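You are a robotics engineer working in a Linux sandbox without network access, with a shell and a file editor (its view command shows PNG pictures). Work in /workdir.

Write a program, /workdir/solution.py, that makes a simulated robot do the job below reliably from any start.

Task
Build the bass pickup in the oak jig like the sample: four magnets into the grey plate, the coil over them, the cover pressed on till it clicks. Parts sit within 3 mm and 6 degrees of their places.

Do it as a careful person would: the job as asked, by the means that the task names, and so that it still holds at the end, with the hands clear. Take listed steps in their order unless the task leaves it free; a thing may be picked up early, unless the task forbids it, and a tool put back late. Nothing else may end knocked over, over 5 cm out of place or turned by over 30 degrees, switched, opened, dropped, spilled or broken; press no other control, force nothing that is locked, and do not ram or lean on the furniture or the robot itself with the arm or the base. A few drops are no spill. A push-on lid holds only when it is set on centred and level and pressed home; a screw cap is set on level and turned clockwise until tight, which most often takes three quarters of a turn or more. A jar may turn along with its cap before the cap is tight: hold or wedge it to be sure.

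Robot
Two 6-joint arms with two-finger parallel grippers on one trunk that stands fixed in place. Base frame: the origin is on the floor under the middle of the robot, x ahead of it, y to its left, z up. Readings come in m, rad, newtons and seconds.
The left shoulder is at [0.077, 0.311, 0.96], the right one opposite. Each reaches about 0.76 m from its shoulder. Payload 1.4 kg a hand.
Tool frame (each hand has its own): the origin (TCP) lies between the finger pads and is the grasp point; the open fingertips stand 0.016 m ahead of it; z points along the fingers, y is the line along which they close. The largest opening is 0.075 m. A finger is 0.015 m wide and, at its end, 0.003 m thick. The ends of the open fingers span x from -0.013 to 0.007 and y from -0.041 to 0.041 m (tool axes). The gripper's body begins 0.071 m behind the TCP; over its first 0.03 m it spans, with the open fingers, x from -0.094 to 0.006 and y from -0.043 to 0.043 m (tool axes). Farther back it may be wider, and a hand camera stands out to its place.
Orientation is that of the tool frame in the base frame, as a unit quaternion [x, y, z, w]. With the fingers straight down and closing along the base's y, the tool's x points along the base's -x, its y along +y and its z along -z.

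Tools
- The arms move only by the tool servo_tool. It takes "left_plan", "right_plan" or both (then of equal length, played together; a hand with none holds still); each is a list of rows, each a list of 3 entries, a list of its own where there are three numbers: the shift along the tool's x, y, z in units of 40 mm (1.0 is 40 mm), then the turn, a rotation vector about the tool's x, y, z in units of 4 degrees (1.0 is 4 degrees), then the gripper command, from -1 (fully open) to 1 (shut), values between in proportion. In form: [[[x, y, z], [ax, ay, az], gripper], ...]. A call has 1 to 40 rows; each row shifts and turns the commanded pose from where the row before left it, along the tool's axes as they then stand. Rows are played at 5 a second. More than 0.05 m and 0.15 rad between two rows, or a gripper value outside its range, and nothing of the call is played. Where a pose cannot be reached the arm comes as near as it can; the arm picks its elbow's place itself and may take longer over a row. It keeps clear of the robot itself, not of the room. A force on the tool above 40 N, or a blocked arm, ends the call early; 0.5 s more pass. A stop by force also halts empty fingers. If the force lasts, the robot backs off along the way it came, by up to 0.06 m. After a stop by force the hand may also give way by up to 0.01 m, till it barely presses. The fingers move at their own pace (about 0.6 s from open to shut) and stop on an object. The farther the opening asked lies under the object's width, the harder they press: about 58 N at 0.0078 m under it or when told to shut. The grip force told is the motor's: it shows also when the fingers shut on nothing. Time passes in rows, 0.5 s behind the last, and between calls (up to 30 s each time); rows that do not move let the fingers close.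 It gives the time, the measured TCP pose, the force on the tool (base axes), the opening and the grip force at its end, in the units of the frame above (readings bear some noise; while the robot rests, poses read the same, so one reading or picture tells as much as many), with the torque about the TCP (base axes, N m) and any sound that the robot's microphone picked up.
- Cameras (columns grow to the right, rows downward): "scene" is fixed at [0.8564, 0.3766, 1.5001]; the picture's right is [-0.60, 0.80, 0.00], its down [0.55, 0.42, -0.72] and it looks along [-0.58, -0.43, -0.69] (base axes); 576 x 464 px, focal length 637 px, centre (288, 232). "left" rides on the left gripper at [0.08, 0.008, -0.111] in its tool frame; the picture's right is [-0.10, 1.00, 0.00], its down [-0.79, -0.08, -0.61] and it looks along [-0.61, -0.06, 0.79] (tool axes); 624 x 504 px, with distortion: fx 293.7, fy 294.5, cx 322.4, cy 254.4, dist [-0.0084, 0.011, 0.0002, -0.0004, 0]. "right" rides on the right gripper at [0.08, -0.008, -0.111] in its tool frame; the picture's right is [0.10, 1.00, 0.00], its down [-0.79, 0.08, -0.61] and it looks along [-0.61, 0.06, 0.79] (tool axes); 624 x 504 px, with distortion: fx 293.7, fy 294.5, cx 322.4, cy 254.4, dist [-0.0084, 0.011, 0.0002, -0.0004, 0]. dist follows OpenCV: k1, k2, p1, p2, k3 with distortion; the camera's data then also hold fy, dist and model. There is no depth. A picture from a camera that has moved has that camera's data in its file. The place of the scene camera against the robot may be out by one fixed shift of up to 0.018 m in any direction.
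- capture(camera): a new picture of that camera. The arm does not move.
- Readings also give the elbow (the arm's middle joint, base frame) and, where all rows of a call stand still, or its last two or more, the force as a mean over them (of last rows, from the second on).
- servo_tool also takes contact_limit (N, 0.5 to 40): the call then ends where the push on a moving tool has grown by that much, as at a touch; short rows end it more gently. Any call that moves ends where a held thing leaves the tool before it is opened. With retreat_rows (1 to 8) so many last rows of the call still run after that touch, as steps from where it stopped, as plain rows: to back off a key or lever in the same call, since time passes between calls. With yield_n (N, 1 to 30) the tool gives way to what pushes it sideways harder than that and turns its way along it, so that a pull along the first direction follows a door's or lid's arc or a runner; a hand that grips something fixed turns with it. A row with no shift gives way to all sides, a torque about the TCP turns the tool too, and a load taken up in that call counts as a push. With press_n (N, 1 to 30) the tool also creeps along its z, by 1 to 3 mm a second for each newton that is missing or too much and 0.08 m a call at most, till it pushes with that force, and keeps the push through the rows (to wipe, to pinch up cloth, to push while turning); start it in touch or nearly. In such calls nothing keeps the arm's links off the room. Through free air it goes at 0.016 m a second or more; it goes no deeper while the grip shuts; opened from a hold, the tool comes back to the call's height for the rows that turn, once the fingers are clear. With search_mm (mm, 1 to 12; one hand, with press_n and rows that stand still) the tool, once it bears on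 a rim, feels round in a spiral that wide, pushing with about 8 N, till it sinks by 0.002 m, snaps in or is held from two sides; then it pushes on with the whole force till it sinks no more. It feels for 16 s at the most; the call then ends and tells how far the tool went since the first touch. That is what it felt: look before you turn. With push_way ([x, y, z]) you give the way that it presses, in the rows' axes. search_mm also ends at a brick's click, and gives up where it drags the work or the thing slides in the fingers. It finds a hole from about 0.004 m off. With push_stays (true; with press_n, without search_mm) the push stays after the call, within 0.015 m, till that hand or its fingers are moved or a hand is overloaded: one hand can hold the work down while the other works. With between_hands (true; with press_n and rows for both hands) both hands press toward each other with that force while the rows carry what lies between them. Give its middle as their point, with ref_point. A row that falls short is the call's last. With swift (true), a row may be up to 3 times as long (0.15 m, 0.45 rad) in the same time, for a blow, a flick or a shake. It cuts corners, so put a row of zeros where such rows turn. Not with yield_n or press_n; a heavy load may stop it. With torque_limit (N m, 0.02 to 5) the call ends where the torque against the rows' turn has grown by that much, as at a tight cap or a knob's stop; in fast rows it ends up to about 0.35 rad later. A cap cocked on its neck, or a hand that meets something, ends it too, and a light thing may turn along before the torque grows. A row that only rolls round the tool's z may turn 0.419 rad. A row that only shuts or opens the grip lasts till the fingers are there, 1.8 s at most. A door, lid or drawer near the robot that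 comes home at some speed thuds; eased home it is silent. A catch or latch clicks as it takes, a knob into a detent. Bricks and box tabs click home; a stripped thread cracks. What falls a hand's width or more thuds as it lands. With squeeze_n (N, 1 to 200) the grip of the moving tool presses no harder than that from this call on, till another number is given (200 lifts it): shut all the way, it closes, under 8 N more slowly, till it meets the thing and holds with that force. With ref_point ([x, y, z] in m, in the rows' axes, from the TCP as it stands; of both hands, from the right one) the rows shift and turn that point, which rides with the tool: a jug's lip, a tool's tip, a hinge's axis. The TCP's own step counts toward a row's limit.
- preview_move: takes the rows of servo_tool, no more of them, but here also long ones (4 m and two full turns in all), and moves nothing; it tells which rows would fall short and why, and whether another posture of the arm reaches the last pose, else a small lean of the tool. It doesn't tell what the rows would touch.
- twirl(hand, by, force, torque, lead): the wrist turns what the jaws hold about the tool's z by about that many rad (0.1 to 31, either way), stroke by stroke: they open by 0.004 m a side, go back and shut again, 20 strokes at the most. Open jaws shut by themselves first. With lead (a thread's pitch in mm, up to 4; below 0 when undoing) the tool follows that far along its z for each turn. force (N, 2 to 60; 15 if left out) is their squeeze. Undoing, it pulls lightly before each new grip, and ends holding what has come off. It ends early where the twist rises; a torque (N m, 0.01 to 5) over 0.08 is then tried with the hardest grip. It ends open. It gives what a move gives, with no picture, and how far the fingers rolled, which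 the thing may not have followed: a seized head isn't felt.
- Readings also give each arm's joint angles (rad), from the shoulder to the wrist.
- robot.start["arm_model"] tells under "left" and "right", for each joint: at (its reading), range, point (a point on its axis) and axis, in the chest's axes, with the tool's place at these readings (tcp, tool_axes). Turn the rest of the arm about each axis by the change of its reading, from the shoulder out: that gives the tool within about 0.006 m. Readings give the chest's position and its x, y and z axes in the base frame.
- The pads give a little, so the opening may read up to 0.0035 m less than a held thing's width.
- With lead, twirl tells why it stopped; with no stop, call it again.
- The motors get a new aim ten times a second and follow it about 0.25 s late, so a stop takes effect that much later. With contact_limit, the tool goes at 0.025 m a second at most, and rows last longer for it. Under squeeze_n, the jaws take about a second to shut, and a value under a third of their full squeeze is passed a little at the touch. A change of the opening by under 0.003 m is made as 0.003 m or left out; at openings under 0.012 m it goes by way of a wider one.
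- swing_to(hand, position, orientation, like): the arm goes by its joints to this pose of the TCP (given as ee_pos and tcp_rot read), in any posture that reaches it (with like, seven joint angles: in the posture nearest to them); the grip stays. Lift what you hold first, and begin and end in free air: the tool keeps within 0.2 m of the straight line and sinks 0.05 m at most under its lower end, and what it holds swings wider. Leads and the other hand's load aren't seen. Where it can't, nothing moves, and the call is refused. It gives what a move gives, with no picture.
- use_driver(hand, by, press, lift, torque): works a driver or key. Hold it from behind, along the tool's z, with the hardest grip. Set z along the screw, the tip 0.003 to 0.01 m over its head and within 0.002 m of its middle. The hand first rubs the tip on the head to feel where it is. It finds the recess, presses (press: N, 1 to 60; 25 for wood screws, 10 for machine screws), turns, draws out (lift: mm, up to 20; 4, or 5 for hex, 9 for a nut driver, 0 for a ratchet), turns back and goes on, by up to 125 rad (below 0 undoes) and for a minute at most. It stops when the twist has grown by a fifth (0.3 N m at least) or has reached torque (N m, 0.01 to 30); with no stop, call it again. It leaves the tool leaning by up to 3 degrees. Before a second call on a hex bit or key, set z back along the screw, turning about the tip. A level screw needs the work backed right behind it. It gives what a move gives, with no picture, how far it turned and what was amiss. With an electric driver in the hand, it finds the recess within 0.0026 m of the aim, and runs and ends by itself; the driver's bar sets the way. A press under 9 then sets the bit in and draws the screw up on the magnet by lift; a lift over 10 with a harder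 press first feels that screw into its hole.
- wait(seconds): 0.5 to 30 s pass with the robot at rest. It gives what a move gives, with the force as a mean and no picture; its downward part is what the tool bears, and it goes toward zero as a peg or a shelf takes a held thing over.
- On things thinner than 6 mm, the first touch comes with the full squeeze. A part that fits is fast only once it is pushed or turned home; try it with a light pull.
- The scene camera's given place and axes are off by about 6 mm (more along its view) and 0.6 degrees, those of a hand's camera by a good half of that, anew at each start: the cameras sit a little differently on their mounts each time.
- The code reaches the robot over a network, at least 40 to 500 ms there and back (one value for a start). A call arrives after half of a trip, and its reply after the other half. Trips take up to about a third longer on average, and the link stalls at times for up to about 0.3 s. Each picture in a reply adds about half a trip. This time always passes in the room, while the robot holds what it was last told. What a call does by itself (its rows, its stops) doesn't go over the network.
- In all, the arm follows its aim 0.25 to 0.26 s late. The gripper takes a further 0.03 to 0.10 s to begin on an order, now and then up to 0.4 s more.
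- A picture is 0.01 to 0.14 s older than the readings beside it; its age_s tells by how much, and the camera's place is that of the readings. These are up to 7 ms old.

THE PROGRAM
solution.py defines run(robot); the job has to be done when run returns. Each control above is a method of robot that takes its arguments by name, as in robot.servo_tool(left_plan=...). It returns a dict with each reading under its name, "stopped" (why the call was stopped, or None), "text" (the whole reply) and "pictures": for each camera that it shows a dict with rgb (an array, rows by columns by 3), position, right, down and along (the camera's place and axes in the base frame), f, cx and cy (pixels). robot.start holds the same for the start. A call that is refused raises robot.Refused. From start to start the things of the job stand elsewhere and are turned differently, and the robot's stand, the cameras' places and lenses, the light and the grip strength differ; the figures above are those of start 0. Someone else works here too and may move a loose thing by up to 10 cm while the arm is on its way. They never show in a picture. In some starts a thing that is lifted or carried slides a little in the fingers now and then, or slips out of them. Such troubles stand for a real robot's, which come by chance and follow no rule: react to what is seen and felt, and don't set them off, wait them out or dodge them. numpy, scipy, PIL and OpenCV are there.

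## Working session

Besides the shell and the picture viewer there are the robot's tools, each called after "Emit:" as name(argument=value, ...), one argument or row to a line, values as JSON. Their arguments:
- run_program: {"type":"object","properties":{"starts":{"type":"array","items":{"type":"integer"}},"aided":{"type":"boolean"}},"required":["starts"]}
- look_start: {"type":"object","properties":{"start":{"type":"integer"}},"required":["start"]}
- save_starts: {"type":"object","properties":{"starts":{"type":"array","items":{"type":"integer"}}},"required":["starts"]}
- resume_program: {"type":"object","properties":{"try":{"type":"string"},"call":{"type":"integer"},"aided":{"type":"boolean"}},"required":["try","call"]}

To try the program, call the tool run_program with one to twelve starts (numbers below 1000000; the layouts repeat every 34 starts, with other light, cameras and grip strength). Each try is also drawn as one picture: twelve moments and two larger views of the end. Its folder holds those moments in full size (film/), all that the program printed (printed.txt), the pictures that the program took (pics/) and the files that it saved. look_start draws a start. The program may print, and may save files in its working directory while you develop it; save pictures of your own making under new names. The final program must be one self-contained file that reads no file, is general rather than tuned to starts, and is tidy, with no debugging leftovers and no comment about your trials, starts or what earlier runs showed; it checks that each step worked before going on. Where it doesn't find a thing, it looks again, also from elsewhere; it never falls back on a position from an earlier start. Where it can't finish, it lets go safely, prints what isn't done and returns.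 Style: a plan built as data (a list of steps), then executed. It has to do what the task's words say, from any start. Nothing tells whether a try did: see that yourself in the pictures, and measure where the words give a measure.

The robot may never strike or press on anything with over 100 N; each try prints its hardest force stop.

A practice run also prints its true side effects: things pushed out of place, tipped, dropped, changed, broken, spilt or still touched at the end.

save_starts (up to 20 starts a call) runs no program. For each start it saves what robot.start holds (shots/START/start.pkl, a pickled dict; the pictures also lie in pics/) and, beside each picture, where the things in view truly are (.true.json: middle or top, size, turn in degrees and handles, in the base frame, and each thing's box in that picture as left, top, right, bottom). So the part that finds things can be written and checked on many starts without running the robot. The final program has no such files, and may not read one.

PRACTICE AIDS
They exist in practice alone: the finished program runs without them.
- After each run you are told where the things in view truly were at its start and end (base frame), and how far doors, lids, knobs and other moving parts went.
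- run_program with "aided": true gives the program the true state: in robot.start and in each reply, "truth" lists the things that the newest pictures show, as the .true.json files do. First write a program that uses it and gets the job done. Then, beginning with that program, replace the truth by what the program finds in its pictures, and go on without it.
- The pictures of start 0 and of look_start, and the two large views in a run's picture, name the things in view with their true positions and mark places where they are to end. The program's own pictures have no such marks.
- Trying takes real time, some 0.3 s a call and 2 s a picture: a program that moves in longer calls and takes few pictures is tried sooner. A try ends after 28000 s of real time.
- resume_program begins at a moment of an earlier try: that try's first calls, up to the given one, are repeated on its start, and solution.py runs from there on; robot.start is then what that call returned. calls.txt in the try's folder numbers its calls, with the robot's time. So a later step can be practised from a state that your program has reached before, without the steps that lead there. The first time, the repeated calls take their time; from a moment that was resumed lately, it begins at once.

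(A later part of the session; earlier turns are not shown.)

Emit:
run_program(
  starts=[383,384,385,386,387,388,389,390],
)

```text
start 383: the program ran to its end; ended at 1120 s after 720 calls; force stops 0; side effects: none; picture: runs/062_start383/film.png
truly, at the start (base frame, m): copper coil middle [0.543, 0.237, 0.806], turned -154.0 degrees; rod magnet middle [0.404, -0.062, 0.81], turned 158.0 degrees; rod magnet middle [0.464, -0.081, 0.81], turned -164.0 degrees; rod magnet middle [0.588, 0.142, 0.81], turned 65.0 degrees; rod magnet middle [0.466, 0.174, 0.81], turned -27.0 degrees; black pickup cover middle [0.423, 0.06, 0.808], turned 60.0 degrees; mounted sample pickup middle [0.53, -0.1, 0.814], turned -90.0 degrees; mahogany offcut middle [0.73, -0.14, 0.822], turned -90.0 degrees; grey bobbin plate middle [0.535, 0.05, 0.817], turned -90.0 degrees; ink pad lid middle [0.635, -0.015, 0.814], turned to -0.0 degrees (shut 0.0, open 115.0); black ink pad middle [0.637, -0.015, 0.806], turned -90.0 degrees; rubber stamp middle [0.65, 0.09, 0.839], turned -90.0 degrees
truly, at the end (base frame, m): copper coil middle [0.535, 0.049, 0.827], turned 90.0 degrees; rod magnet middle [0.536, 0.04, 0.826], turned -105.0 degrees; rod magnet middle [0.536, 0.059, 0.826], turned -86.0 degrees; rod magnet middle [0.536, 0.021, 0.826], turned -17.0 degrees; rod magnet middle [0.536, 0.078, 0.826], turned -47.0 degrees; black pickup cover middle [0.536, 0.05, 0.829], turned -90.0 degrees
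truly, parts that move: ink pad lid turns from 0 (shut) to 115 (open) degrees: -0 at the start, -0 to -0 on the way, -0 at the end; control plate volume knob turns from 0 (shut) to 300 (open) degrees: 0 at the start, 0 to 0 on the way, 0 at the end
Trouble: the magnet does not go in
Trouble: the coil does not go in

start 384: the program ran to its end; ended at 1047 s after 483 calls; force stops 0; side effects: none; picture: runs/062_start384/film.png
truly, at the start (base frame, m): copper coil middle [0.496, -0.058, 0.806], turned -82.0 degrees; rod magnet middle [0.491, -0.13, 0.81], turned 52.0 degrees; rod magnet middle [0.513, 0.151, 0.81], turned -5.0 degrees; rod magnet middle [0.482, 0.011, 0.81], turned 166.0 degrees; rod magnet middle [0.542, 0.184, 0.81], turned 116.0 degrees; black pickup cover middle [0.46, 0.128, 0.808], turned -97.0 degrees; mounted sample pickup middle [0.58, -0.2, 0.814], turned -90.0 degrees
truly, at the end (base frame, m): copper coil middle [0.585, -0.048, 0.827], turned -88.0 degrees; rod magnet middle [0.585, -0.04, 0.826], turned 121.0 degrees; rod magnet middle [0.585, -0.059, 0.826], turned 32.0 degrees; rod magnet middle [0.585, -0.021, 0.826], turned 136.0 degrees; rod magnet middle [0.586, -0.078, 0.826], turned 167.0 degrees; black pickup cover middle [0.585, -0.05, 0.829], turned 91.0 degrees
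truly, parts that move: ink pad lid turns from 0 (shut) to 115 (open) degrees: -0 at the start, -0 to -0 on the way, -0 at the end
Trouble: a cover is no longer where it was

start 385: the program ran to its end; ended at 653 s after 370 calls; force stops 0; side effects: none; picture: runs/062_start385/film.png
truly, at the start (base frame, m): copper coil middle [0.361, -0.045, 0.806], turned -68.0 degrees; rod magnet middle [0.466, 0.167, 0.81], turned 126.0 degrees; rod magnet middle [0.37, 0.103, 0.81], turned 46.0 degrees; rod magnet middle [0.321, 0.122, 0.81], turned 81.0 degrees; rod magnet middle [0.406, -0.213, 0.81], turned -103.0 degrees; black pickup cover middle [0.352, -0.225, 0.808], turned 95.0 degrees; grey bobbin plate middle [0.485, -0.1, 0.817], turned -90.0 degrees; mounted sample pickup middle [0.48, -0.25, 0.814], turned -90.0 degrees; ink pad lid middle [0.585, -0.165, 0.814], turned to -0.0 degrees (shut 0.0, open 115.0); black ink pad middle [0.587, -0.165, 0.806], turned -90.0 degrees; rubber stamp middle [0.6, -0.06, 0.839], turned -90.0 degrees; white index card middle [0.63, 0.26, 0.8], turned -90.0 degrees
truly, at the end (base frame, m): copper coil middle [0.486, -0.098, 0.827], turned -90.0 degrees; rod magnet middle [0.486, -0.128, 0.826], turned 165.0 degrees; rod magnet middle [0.485, -0.109, 0.826], turned 168.0 degrees; rod magnet middle [0.486, -0.09, 0.826], turned -160.0 degrees; rod magnet middle [0.486, -0.071, 0.826], turned -61.0 degrees; black pickup cover middle [0.485, -0.1, 0.829], turned 90.0 degrees; mounted sample pickup middle [0.48, -0.25, 0.814], turned -90.0 degrees
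truly, parts that move: ink pad lid turns from 0 (shut) to 115 (open) degrees: -0 at the start, -0 to -0 on the way, -0 at the end; control plate volume knob turns from 0 (shut) to 300 (open) degrees: 0 at the start, 0 to 0 on the way, 0 at the end; control plate tone knob turns from 0 (shut) to 300 (open) degrees: 0 at the start, 0 to 0 on the way, 0 at the end

start 386: the program ran to its end; ended at 680 s after 357 calls; force stops 0; side effects: none; picture: runs/062_start386/film.png
truly, at the start (base frame, m): copper coil middle [0.415, -0.199, 0.806], turned 61.0 degrees; rod magnet middle [0.472, 0.011, 0.81], turned -140.0 degrees; rod magnet middle [0.441, -0.102, 0.81], turned -175.0 degrees; rod magnet middle [0.462, -0.043, 0.81], turned -125.0 degrees; rod magnet middle [0.471, 0.063, 0.81], turned 156.0 degrees; black pickup cover middle [0.521, 0.112, 0.808], turned -170.0 degrees; mounted sample pickup middle [0.53, -0.2, 0.814], turned -90.0 degrees; grey bobbin plate middle [0.535, -0.05, 0.817], turned -90.0 degrees; ink pad lid middle [0.635, -0.115, 0.814], turned to -0.0 degrees (shut 0.0, open 115.0); black ink pad middle [0.637, -0.115, 0.806], turned -90.0 degrees
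truly, at the end (base frame, m): copper coil middle [0.535, -0.049, 0.827], turned -90.0 degrees; rod magnet middle [0.535, -0.059, 0.826], turned -13.0 degrees; rod magnet middle [0.535, -0.04, 0.826], turned -38.0 degrees; rod magnet middle [0.535, -0.021, 0.826], turned -85.0 degrees; rod magnet middle [0.535, -0.078, 0.826], turned -161.0 degrees; black pickup cover middle [0.535, -0.05, 0.829], turned -90.0 degrees
truly, parts that move: ink pad lid turns from 0 (shut) to 115 (open) degrees: -0 at the start, -0 to -0 on the way, -0 at the end

start 387: the program ran to its end; ended at 627 s after 308 calls; force stops 0; side effects: none; picture: runs/062_start387/film.png
truly, at the start (base frame, m): copper coil middle [0.394, -0.102, 0.806], turned -118.0 degrees; rod magnet middle [0.374, -0.023, 0.81], turned -64.0 degrees; rod magnet middle [0.44, 0.001, 0.81], turned 58.0 degrees; rod magnet middle [0.393, -0.19, 0.81], turned 10.0 degrees; rod magnet middle [0.495, -0.013, 0.81], turned -159.0 degrees; black pickup cover middle [0.384, 0.072, 0.808], turned 23.0 degrees; grey bobbin plate middle [0.485, -0.1, 0.817], turned -90.0 degrees; mounted sample pickup middle [0.48, -0.25, 0.814], turned -90.0 degrees; ink pad lid middle [0.585, -0.165, 0.814], turned to -0.0 degrees (shut 0.0, open 115.0); black ink pad middle [0.587, -0.165, 0.806], turned -90.0 degrees; rubber stamp middle [0.6, -0.06, 0.839], turned -90.0 degrees
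truly, at the end (base frame, m): copper coil middle [0.485, -0.099, 0.827], turned -90.0 degrees; rod magnet middle [0.485, -0.09, 0.826], turned -94.0 degrees; rod magnet middle [0.486, -0.109, 0.826], turned -160.0 degrees; rod magnet middle [0.485, -0.072, 0.826], turned 50.0 degrees; rod magnet middle [0.486, -0.128, 0.826], turned -29.0 degrees; black pickup cover middle [0.485, -0.1, 0.829], turned 90.0 degrees; mounted sample pickup middle [0.48, -0.25, 0.814], turned -90.0 degrees
truly, parts that move: ink pad lid turns from 0 (shut) to 115 (open) degrees: -0 at the start, -0 to -0 on the way, -0 at the end

start 388: the program ran to its end; ended at 668 s after 377 calls; force stops 0; side effects: none; picture: runs/062_start388/film.png
truly, at the start (base frame, m): copper coil middle [0.466, 0.069, 0.806], turned -87.0 degrees; rod magnet middle [0.359, -0.181, 0.81], turned 135.0 degrees; rod magnet middle [0.356, 0.041, 0.81], turned 11.0 degrees; rod magnet middle [0.336, -0.151, 0.81], turned -104.0 degrees; rod magnet middle [0.397, -0.051, 0.81], turned 72.0 degrees; black pickup cover middle [0.364, 0.158, 0.808], turned -44.0 degrees; grey bobbin plate middle [0.485, -0.1, 0.817], turned -90.0 degrees; mounted sample pickup middle [0.48, -0.25, 0.814], turned -90.0 degrees; ink pad lid middle [0.585, -0.165, 0.814], turned to -0.0 degrees (shut 0.0, open 115.0); black ink pad middle [0.587, -0.165, 0.806], turned -90.0 degrees; rubber stamp middle [0.6, -0.06, 0.839], turned -90.0 degrees
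truly, at the end (base frame, m): rod magnet middle [0.486, -0.109, 0.826], turned -16.0 degrees; rod magnet middle [0.485, -0.128, 0.826], turned 150.0 degrees; rod magnet middle [0.486, -0.09, 0.826], turned 105.0 degrees; rod magnet middle [0.485, -0.071, 0.826], turned 74.0 degrees; black pickup cover middle [0.485, -0.1, 0.829], turned -89.0 degrees; mounted sample pickup middle [0.48, -0.25, 0.814], turned -90.0 degrees
truly, parts that move: ink pad lid turns from 0 (shut) to 115 (open) degrees: -0 at the start, -0 to -0 on the way, -0 at the end; control plate volume knob turns from 0 (shut) to 300 (open) degrees: 0 at the start, 0 to 0 on the way, 0 at the end; control plate tone knob turns from 0 (shut) to 300 (open) degrees: 0 at the start, 0 to 0 on the way, 0 at the end
Trouble: the cover is no longer where it was

start 389: the program ran to its end; ended at 822 s after 517 calls; force stops 0; side effects: none; picture: runs/062_start389/film.png
truly, at the start (base frame, m): copper coil middle [0.498, 0.3, 0.806], turned 28.0 degrees; rod magnet middle [0.43, 0.196, 0.81], turned -28.0 degrees; rod magnet middle [0.439, -0.056, 0.81], turned -123.0 degrees; rod magnet middle [0.546, 0.17, 0.81], turned -124.0 degrees; rod magnet middle [0.49, 0.135, 0.81], turned 164.0 degrees; black pickup cover middle [0.464, 0.063, 0.808], turned -84.0 degrees; mounted sample pickup middle [0.53, -0.1, 0.814], turned -90.0 degrees; grey bobbin plate middle [0.535, 0.05, 0.817], turned -90.0 degrees; mahogany offcut middle [0.73, -0.14, 0.822], turned -90.0 degrees; ink pad lid middle [0.635, -0.015, 0.814], turned to -0.0 degrees (shut 0.0, open 115.0); black ink pad middle [0.637, -0.015, 0.806], turned -90.0 degrees; rubber stamp middle [0.65, 0.09, 0.839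], turned -90.0 degrees
truly, at the end (base frame, m): copper coil middle [0.537, 0.048, 0.827], turned -90.0 degrees; rod magnet middle [0.536, 0.059, 0.826], turned -30.0 degrees; rod magnet middle [0.536, 0.04, 0.826], turned 168.0 degrees; rod magnet middle [0.536, 0.078, 0.826], turned -135.0 degrees; rod magnet middle [0.536, 0.02, 0.826], turned 104.0 degrees; black pickup cover middle [0.536, 0.05, 0.829], turned -90.0 degrees
truly, parts that move: ink pad lid turns from 0 (shut) to 115 (open) degrees: -0 at the start, -0 to -0 on the way, -0 at the end

start 390: the program ran to its end; ended at 587 s after 287 calls; force stops 0; side effects: none; picture: runs/062_start390/film.png
truly, at the start (base frame, m): copper coil middle [0.421, -0.126, 0.806], turned 94.0 degrees; rod magnet middle [0.372, -0.06, 0.81], turned 121.0 degrees; rod magnet middle [0.376, -0.132, 0.81], turned -92.0 degrees; rod magnet middle [0.396, 0.114, 0.81], turned 177.0 degrees; rod magnet middle [0.423, -0.222, 0.81], turned -59.0 degrees; black pickup cover middle [0.471, 0.08, 0.808], turned 27.0 degrees; mounted sample pickup middle [0.48, -0.25, 0.814], turned -90.0 degrees; grey bobbin plate middle [0.485, -0.1, 0.817], turned -90.0 degrees; ink pad lid middle [0.585, -0.165, 0.814], turned to -0.0 degrees (shut 0.0, open 115.0); black ink pad middle [0.587, -0.165, 0.806], turned -90.0 degrees; rubber stamp middle [0.6, -0.06, 0.839], turned -90.0 degrees; white index card middle [0.63, 0.26, 0.8], turned -90.0 degrees; mahogany offcut middle [0.68, -0.29, 0.822], turned -90.0 degrees
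truly, at the end (base frame, m): copper coil middle [0.486, -0.098, 0.827], turned 91.0 degrees; rod magnet middle [0.485, -0.071, 0.826], turned -50.0 degrees; rod magnet middle [0.486, -0.09, 0.826], turned 78.0 degrees; rod magnet middle [0.486, -0.128, 0.826], turned 145.0 degrees; rod magnet middle [0.486, -0.109, 0.826], turned 119.0 degrees; black pickup cover middle [0.485, -0.1, 0.829], turned 91.0 degrees; mounted sample pickup middle [0.48, -0.25, 0.814], turned -90.0 degrees
truly, parts that move: ink pad lid turns from 0 (shut) to 115 (open) degrees: -0 at the start, -0 to -0 on the way, -0 at the end; control plate volume knob turns from 0 (shut) to 300 (open) degrees: 0 at the start, 0 to 0 on the way, 0 at the end
```

View /workdir/runs/062_start388/film.png

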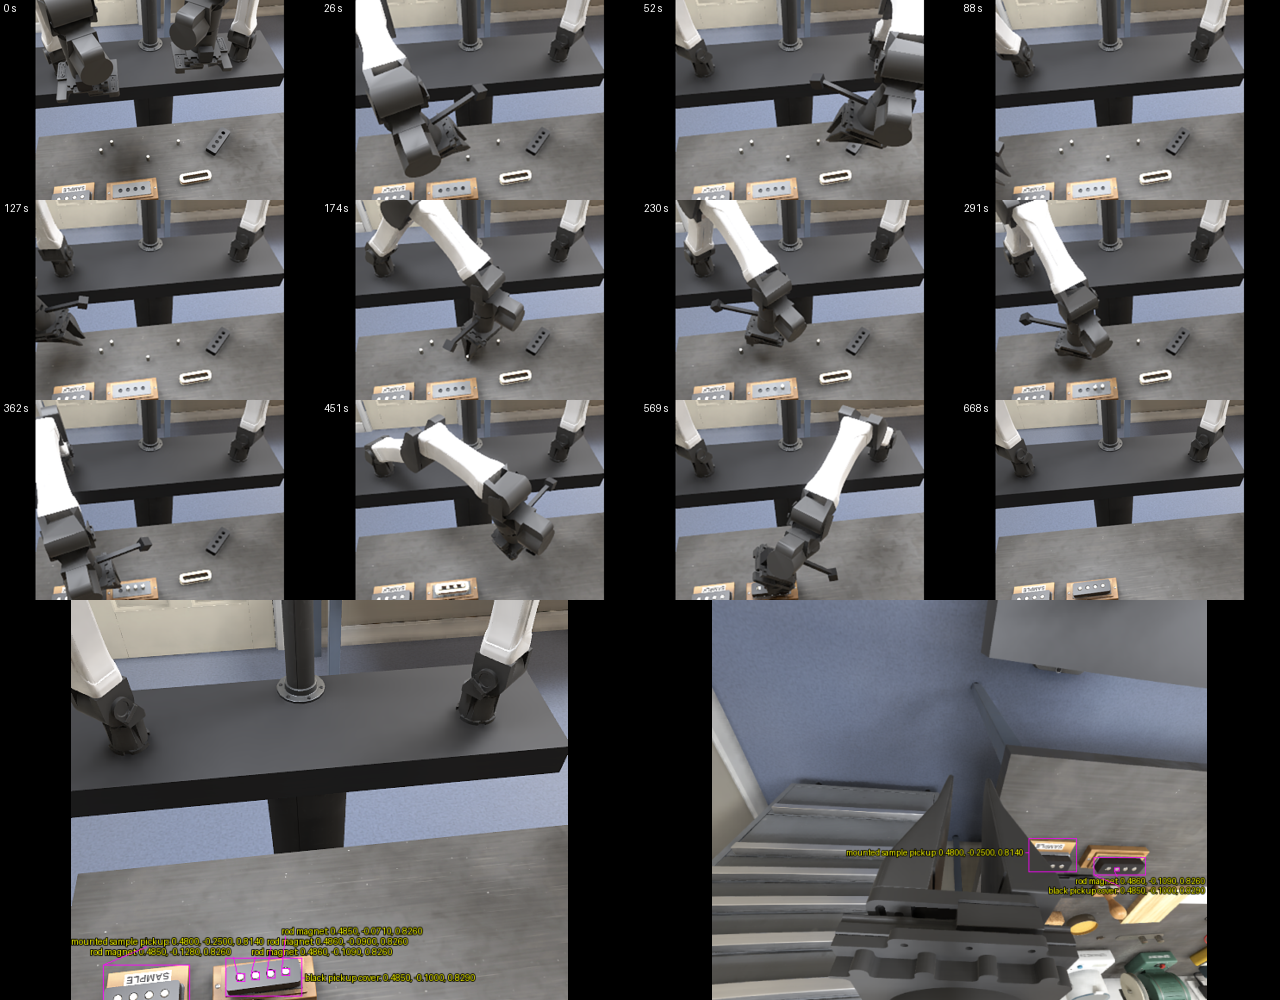

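```bash
cd /workdir && ls runs/062_start388 runs/062_start388/film; ls runs/062_start388/pics | tail -5; cat runs/062_start383/printed.txt; cat runs/062_start384/printed.txt
```

```text
runs/062_start388:
calls.txt
film
film.png
pics
printed.txt
solution.py

runs/062_start388/film:
00_0s.png
01_26s.png
02_52s.png
03_88s.png
04_127s.png
05_174s.png
06_230s.png
07_291s.png
08_362s.png
09_451s.png
10_569s.png
11_668s.png
396_right.png
401_right.json
401_right.png
404_right.json
404_right.png
Trouble: the magnet does not go in
Trouble: the coil does not go in
Trouble: a cover is no longer where it was
```

Emit:
run_program(
  starts=[391,392,393,394,395,396,397,398],
)

```text
start 391: the program ran to its end; ended at 586 s after 320 calls; force stops 0; side effects: none; picture: runs/063_start391/film.png
truly, at the start (base frame, m): copper coil middle [0.448, 0.169, 0.806], turned -119.0 degrees; rod magnet middle [0.497, 0.023, 0.81], turned 171.0 degrees; rod magnet middle [0.353, -0.036, 0.81], turned -2.0 degrees; rod magnet middle [0.355, -0.004, 0.81], turned 77.0 degrees; rod magnet middle [0.396, -0.044, 0.81], turned 119.0 degrees; black pickup cover middle [0.328, -0.148, 0.808], turned 151.0 degrees; mounted sample pickup middle [0.43, -0.15, 0.814], turned -90.0 degrees; grey bobbin plate middle [0.435, 0.0, 0.817], turned -90.0 degrees; rubber stamp middle [0.55, 0.04, 0.839], turned -90.0 degrees; ink pad lid middle [0.535, -0.065, 0.814], turned to -0.0 degrees (shut 0.0, open 115.0); black ink pad middle [0.537, -0.065, 0.806], turned -90.0 degrees; maple finish sample middle [0.62, 0.22, 0.806], turned -86.0 degrees; white index card middle [0.58, 0.36, 0.8], turned -90.0 degrees; mahogany offcut middle [0.63, -0.19, 0.822], turned -90.0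 degrees
truly, at the end (base frame, m): copper coil middle [0.435, -0.001, 0.827], turned 90.0 degrees; rod magnet middle [0.435, -0.01, 0.826], turned 80.0 degrees; rod magnet middle [0.435, 0.028, 0.826], turned 8.0 degrees; rod magnet middle [0.435, 0.009, 0.826], turned 68.0 degrees; rod magnet middle [0.435, -0.029, 0.826], turned 30.0 degrees; black pickup cover middle [0.435, 0.0, 0.829], turned 90.0 degrees; mounted sample pickup middle [0.43, -0.15, 0.814], turned -90.0 degrees
truly, parts that move: ink pad lid turns from 0 (shut) to 115 (open) degrees: -0 at the start, -0 to -0 on the way, -0 at the end; control plate volume knob turns from 0 (shut) to 300 (open) degrees: 0 at the start, 0 to 0 on the way, 0 at the end

start 392: the program ran to its end; ended at 781 s after 388 calls; force stops 0; side effects: none; picture: runs/063_start392/film.png
truly, at the start (base frame, m): copper coil middle [0.472, 0.182, 0.806], turned -83.0 degrees; rod magnet middle [0.45, -0.054, 0.81], turned -29.0 degrees; rod magnet middle [0.504, 0.106, 0.81], turned -156.0 degrees; rod magnet middle [0.495, -0.054, 0.81], turned 174.0 degrees; rod magnet middle [0.494, -0.099, 0.81], turned 129.0 degrees; black pickup cover middle [0.491, -0.266, 0.808], turned 125.0 degrees; mounted sample pickup middle [0.58, -0.25, 0.814], turned -90.0 degrees; grey bobbin plate middle [0.585, -0.1, 0.817], turned -90.0 degrees
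truly, at the end (base frame, m): copper coil middle [0.585, -0.098, 0.827], turned 89.0 degrees; rod magnet middle [0.585, -0.11, 0.826], turned -57.0 degrees; rod magnet middle [0.585, -0.128, 0.826], turned -125.0 degrees; rod magnet middle [0.585, -0.071, 0.826], turned -165.0 degrees; rod magnet middle [0.585, -0.09, 0.826], turned -160.0 degrees; black pickup cover middle [0.585, -0.1, 0.829], turned -91.0 degrees
truly, parts that move: ink pad lid turns from 0 (shut) to 115 (open) degrees: -0 at the start, -0 to -0 on the way, -0 at the end

start 393: the program ran to its end; ended at 712 s after 353 calls; force stops 0; side effects: none; picture: runs/063_start393/film.png
truly, at the start (base frame, m): copper coil middle [0.471, 0.108, 0.806], turned -102.0 degrees; rod magnet middle [0.482, -0.026, 0.81], turned 161.0 degrees; rod magnet middle [0.401, -0.03, 0.81], turned 174.0 degrees; rod magnet middle [0.434, 0.025, 0.81], turned 127.0 degrees; rod magnet middle [0.392, -0.102, 0.81], turned 75.0 degrees; black pickup cover middle [0.345, -0.155, 0.808], turned -80.0 degrees; grey bobbin plate middle [0.485, -0.1, 0.817], turned -90.0 degrees; mounted sample pickup middle [0.48, -0.25, 0.814], turned -90.0 degrees; ink pad lid middle [0.585, -0.165, 0.814], turned to -0.0 degrees (shut 0.0, open 115.0); black ink pad middle [0.587, -0.165, 0.806], turned -90.0 degrees; rubber stamp middle [0.6, -0.06, 0.839], turned -90.0 degrees
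truly, at the end (base frame, m): copper coil middle [0.484, -0.099, 0.827], turned -90.0 degrees; rod magnet middle [0.484, -0.071, 0.826], turned 154.0 degrees; rod magnet middle [0.485, -0.109, 0.826], turned -143.0 degrees; rod magnet middle [0.484, -0.09, 0.826], turned 180.0 degrees; rod magnet middle [0.485, -0.128, 0.826], turned 78.0 degrees; black pickup cover middle [0.485, -0.1, 0.829], turned -90.0 degrees; mounted sample pickup middle [0.48, -0.25, 0.814], turned -90.0 degrees
truly, parts that move: ink pad lid turns from 0 (shut) to 115 (open) degrees: -0 at the start, -0 to -0 on the way, -0 at the end; control plate volume knob turns from 0 (shut) to 300 (open) degrees: 0 at the start, 0 to 0 on the way, 0 at the end
Trouble: a coil is no longer where it was

start 394: the program ran to its end; ended at 649 s after 362 calls; force stops 0; side effects: none; picture: runs/063_start394/film.png
truly, at the start (base frame, m): copper coil middle [0.5, -0.058, 0.806], turned 70.0 degrees; rod magnet middle [0.418, 0.06, 0.81], turned -41.0 degrees; rod magnet middle [0.507, 0.139, 0.81], turned 88.0 degrees; rod magnet middle [0.498, 0.058, 0.81], turned -79.0 degrees; rod magnet middle [0.436, -0.196, 0.81], turned -30.0 degrees; black pickup cover middle [0.416, -0.043, 0.808], turned -91.0 degrees; grey bobbin plate middle [0.585, -0.1, 0.817], turned -90.0 degrees; mounted sample pickup middle [0.58, -0.25, 0.814], turned -90.0 degrees
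truly, at the end (base frame, m): copper coil middle [0.585, -0.099, 0.827], turned 91.0 degrees; rod magnet middle [0.585, -0.109, 0.826], turned -82.0 degrees; rod magnet middle [0.585, -0.128, 0.826], turned 105.0 degrees; rod magnet middle [0.585, -0.091, 0.826], turned -16.0 degrees; rod magnet middle [0.585, -0.071, 0.826], turned -11.0 degrees; black pickup cover middle [0.585, -0.1, 0.829], turned -89.0 degrees
truly, parts that move: ink pad lid turns from 0 (shut) to 115 (open) degrees: -0 at the start, -0 to -0 on the way, -0 at the end

start 395: the program ran to its end; ended at 948 s after 422 calls; force stops 0; side effects: none; picture: runs/063_start395/film.png
truly, at the start (base frame, m): copper coil middle [0.493, 0.121, 0.806], turned 142.0 degrees; rod magnet middle [0.497, 0.045, 0.81], turned 133.0 degrees; rod magnet middle [0.44, 0.234, 0.81], turned 60.0 degrees; rod magnet middle [0.516, 0.19, 0.81], turned -169.0 degrees; rod magnet middle [0.548, 0.258, 0.81], turned -139.0 degrees; black pickup cover middle [0.473, -0.057, 0.808], turned 99.0 degrees; mounted sample pickup middle [0.58, -0.1, 0.814], turned -90.0 degrees; grey bobbin plate middle [0.585, 0.05, 0.817], turned -90.0 degrees; ink pad lid middle [0.685, -0.015, 0.814], turned to -0.0 degrees (shut 0.0, open 115.0); black ink pad middle [0.687, -0.015, 0.806], turned -90.0 degrees; mahogany offcut middle [0.78, -0.14, 0.822], turned -90.0 degrees
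truly, at the end (base frame, m): copper coil middle [0.585, 0.049, 0.827], turned 91.0 degrees; rod magnet middle [0.585, 0.04, 0.826], turned 62.0 degrees; rod magnet middle [0.586, 0.078, 0.826], turned -15.0 degrees; rod magnet middle [0.586, 0.059, 0.826], turned 121.0 degrees; rod magnet middle [0.586, 0.021, 0.826], turned -168.0 degrees; black pickup cover middle [0.585, 0.05, 0.829], turned -90.0 degrees
truly, parts that move: ink pad lid turns from 0 (shut) to 115 (open) degrees: -0 at the start, -0 to -0 on the way, -0 at the end
Trouble: a coil is no longer where it was

start 396: the program ran to its end; ended at 672 s after 337 calls; force stops 0; side effects: none; picture: runs/063_start396/film.png
truly, at the start (base frame, m): copper coil middle [0.51, -0.007, 0.806], turned 12.0 degrees; rod magnet middle [0.35, 0.06, 0.81], turned 37.0 degrees; rod magnet middle [0.311, -0.141, 0.81], turned -138.0 degrees; rod magnet middle [0.402, -0.278, 0.81], turned -45.0 degrees; rod magnet middle [0.309, -0.089, 0.81], turned 80.0 degrees; black pickup cover middle [0.349, -0.218, 0.808], turned 70.0 degrees; mounted sample pickup middle [0.48, -0.3, 0.814], turned -90.0 degrees; grey bobbin plate middle [0.485, -0.15, 0.817], turned -90.0 degrees; ink pad lid middle [0.585, -0.215, 0.814], turned to -0.0 degrees (shut 0.0, open 115.0); black ink pad middle [0.587, -0.215, 0.806], turned -90.0 degrees; rubber stamp middle [0.6, -0.11, 0.839], turned -90.0 degrees; white index card middle [0.63, 0.21, 0.8], turned -90.0 degrees; mahogany offcut middle [0.68, -0.34, 0.822], turned -90.0 degrees
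truly, at the end (base frame, m): copper coil middle [0.486, -0.148, 0.827], turned 90.0 degrees; rod magnet middle [0.486, -0.121, 0.826], turned -175.0 degrees; rod magnet middle [0.486, -0.159, 0.826], turned -108.0 degrees; rod magnet middle [0.486, -0.178, 0.826], turned 135.0 degrees; rod magnet middle [0.486, -0.14, 0.826], turned 72.0 degrees; black pickup cover middle [0.485, -0.15, 0.829], turned -90.0 degrees; mounted sample pickup middle [0.48, -0.3, 0.814], turned -90.0 degrees
truly, parts that move: ink pad lid turns from 0 (shut) to 115 (open) degrees: -0 at the start, -0 to -0 on the way, -0 at the end

start 397: the program ran to its end; ended at 665 s after 381 calls; force stops 0; side effects: none; picture: runs/063_start397/film.png
truly, at the start (base frame, m): copper coil middle [0.517, 0.081, 0.806], turned 29.0 degrees; rod magnet middle [0.452, -0.054, 0.81], turned -65.0 degrees; rod magnet middle [0.467, -0.201, 0.81], turned 150.0 degrees; rod magnet middle [0.531, -0.053, 0.81], turned -61.0 degrees; rod magnet middle [0.473, -0.083, 0.81], turned 50.0 degrees; black pickup cover middle [0.401, -0.096, 0.808], turned 93.0 degrees; grey bobbin plate middle [0.585, -0.15, 0.817], turned -90.0 degrees; mounted sample pickup middle [0.58, -0.3, 0.814], turned -90.0 degrees
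truly, at the end (base frame, m): copper coil middle [0.585, -0.149, 0.827], turned 91.0 degrees; rod magnet middle [0.585, -0.159, 0.826], turned -93.0 degrees; rod magnet middle [0.585, -0.14, 0.826], turned -71.0 degrees; rod magnet middle [0.585, -0.178, 0.826], turned 67.0 degrees; rod magnet middle [0.585, -0.121, 0.826], turned 69.0 degrees; black pickup cover middle [0.585, -0.15, 0.829], turned -89.0 degrees; mounted sample pickup middle [0.58, -0.3, 0.814], turned -90.0 degrees
truly, parts that move: ink pad lid turns from 0 (shut) to 115 (open) degrees: -0 at the start, -0 to -0 on the way, -0 at the end

start 398: the program ran to its end; ended at 670 s after 342 calls; force stops 0; side effects: none; picture: runs/063_start398/film.png
truly, at the start (base frame, m): copper coil middle [0.468, 0.144, 0.806], turned 168.0 degrees; rod magnet middle [0.399, -0.04, 0.81], turned -100.0 degrees; rod magnet middle [0.46, -0.054, 0.81], turned 179.0 degrees; rod magnet middle [0.441, 0.023, 0.81], turned -35.0 degrees; rod magnet middle [0.479, -0.115, 0.81], turned -157.0 degrees; black pickup cover middle [0.432, -0.212, 0.808], turned 111.0 degrees; grey bobbin plate middle [0.535, -0.1, 0.817], turned -90.0 degrees; mounted sample pickup middle [0.53, -0.25, 0.814], turned -90.0 degrees; ink pad lid middle [0.635, -0.165, 0.814], turned to -0.0 degrees (shut 0.0, open 115.0); black ink pad middle [0.637, -0.165, 0.806], turned -90.0 degrees; rubber stamp middle [0.65, -0.06, 0.839], turned -90.0 degrees
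truly, at the end (base frame, m): copper coil middle [0.536, -0.098, 0.827], turned -89.0 degrees; rod magnet middle [0.536, -0.128, 0.826], turned 106.0 degrees; black pickup cover middle [0.535, -0.1, 0.829], turned -89.0 degrees; mounted sample pickup middle [0.53, -0.25, 0.814], turned -90.0 degrees
truly, parts that move: ink pad lid turns from 0 (shut) to 115 (open) degrees: -0 at the start, -0 to -0 on the way, -0 at the end
```

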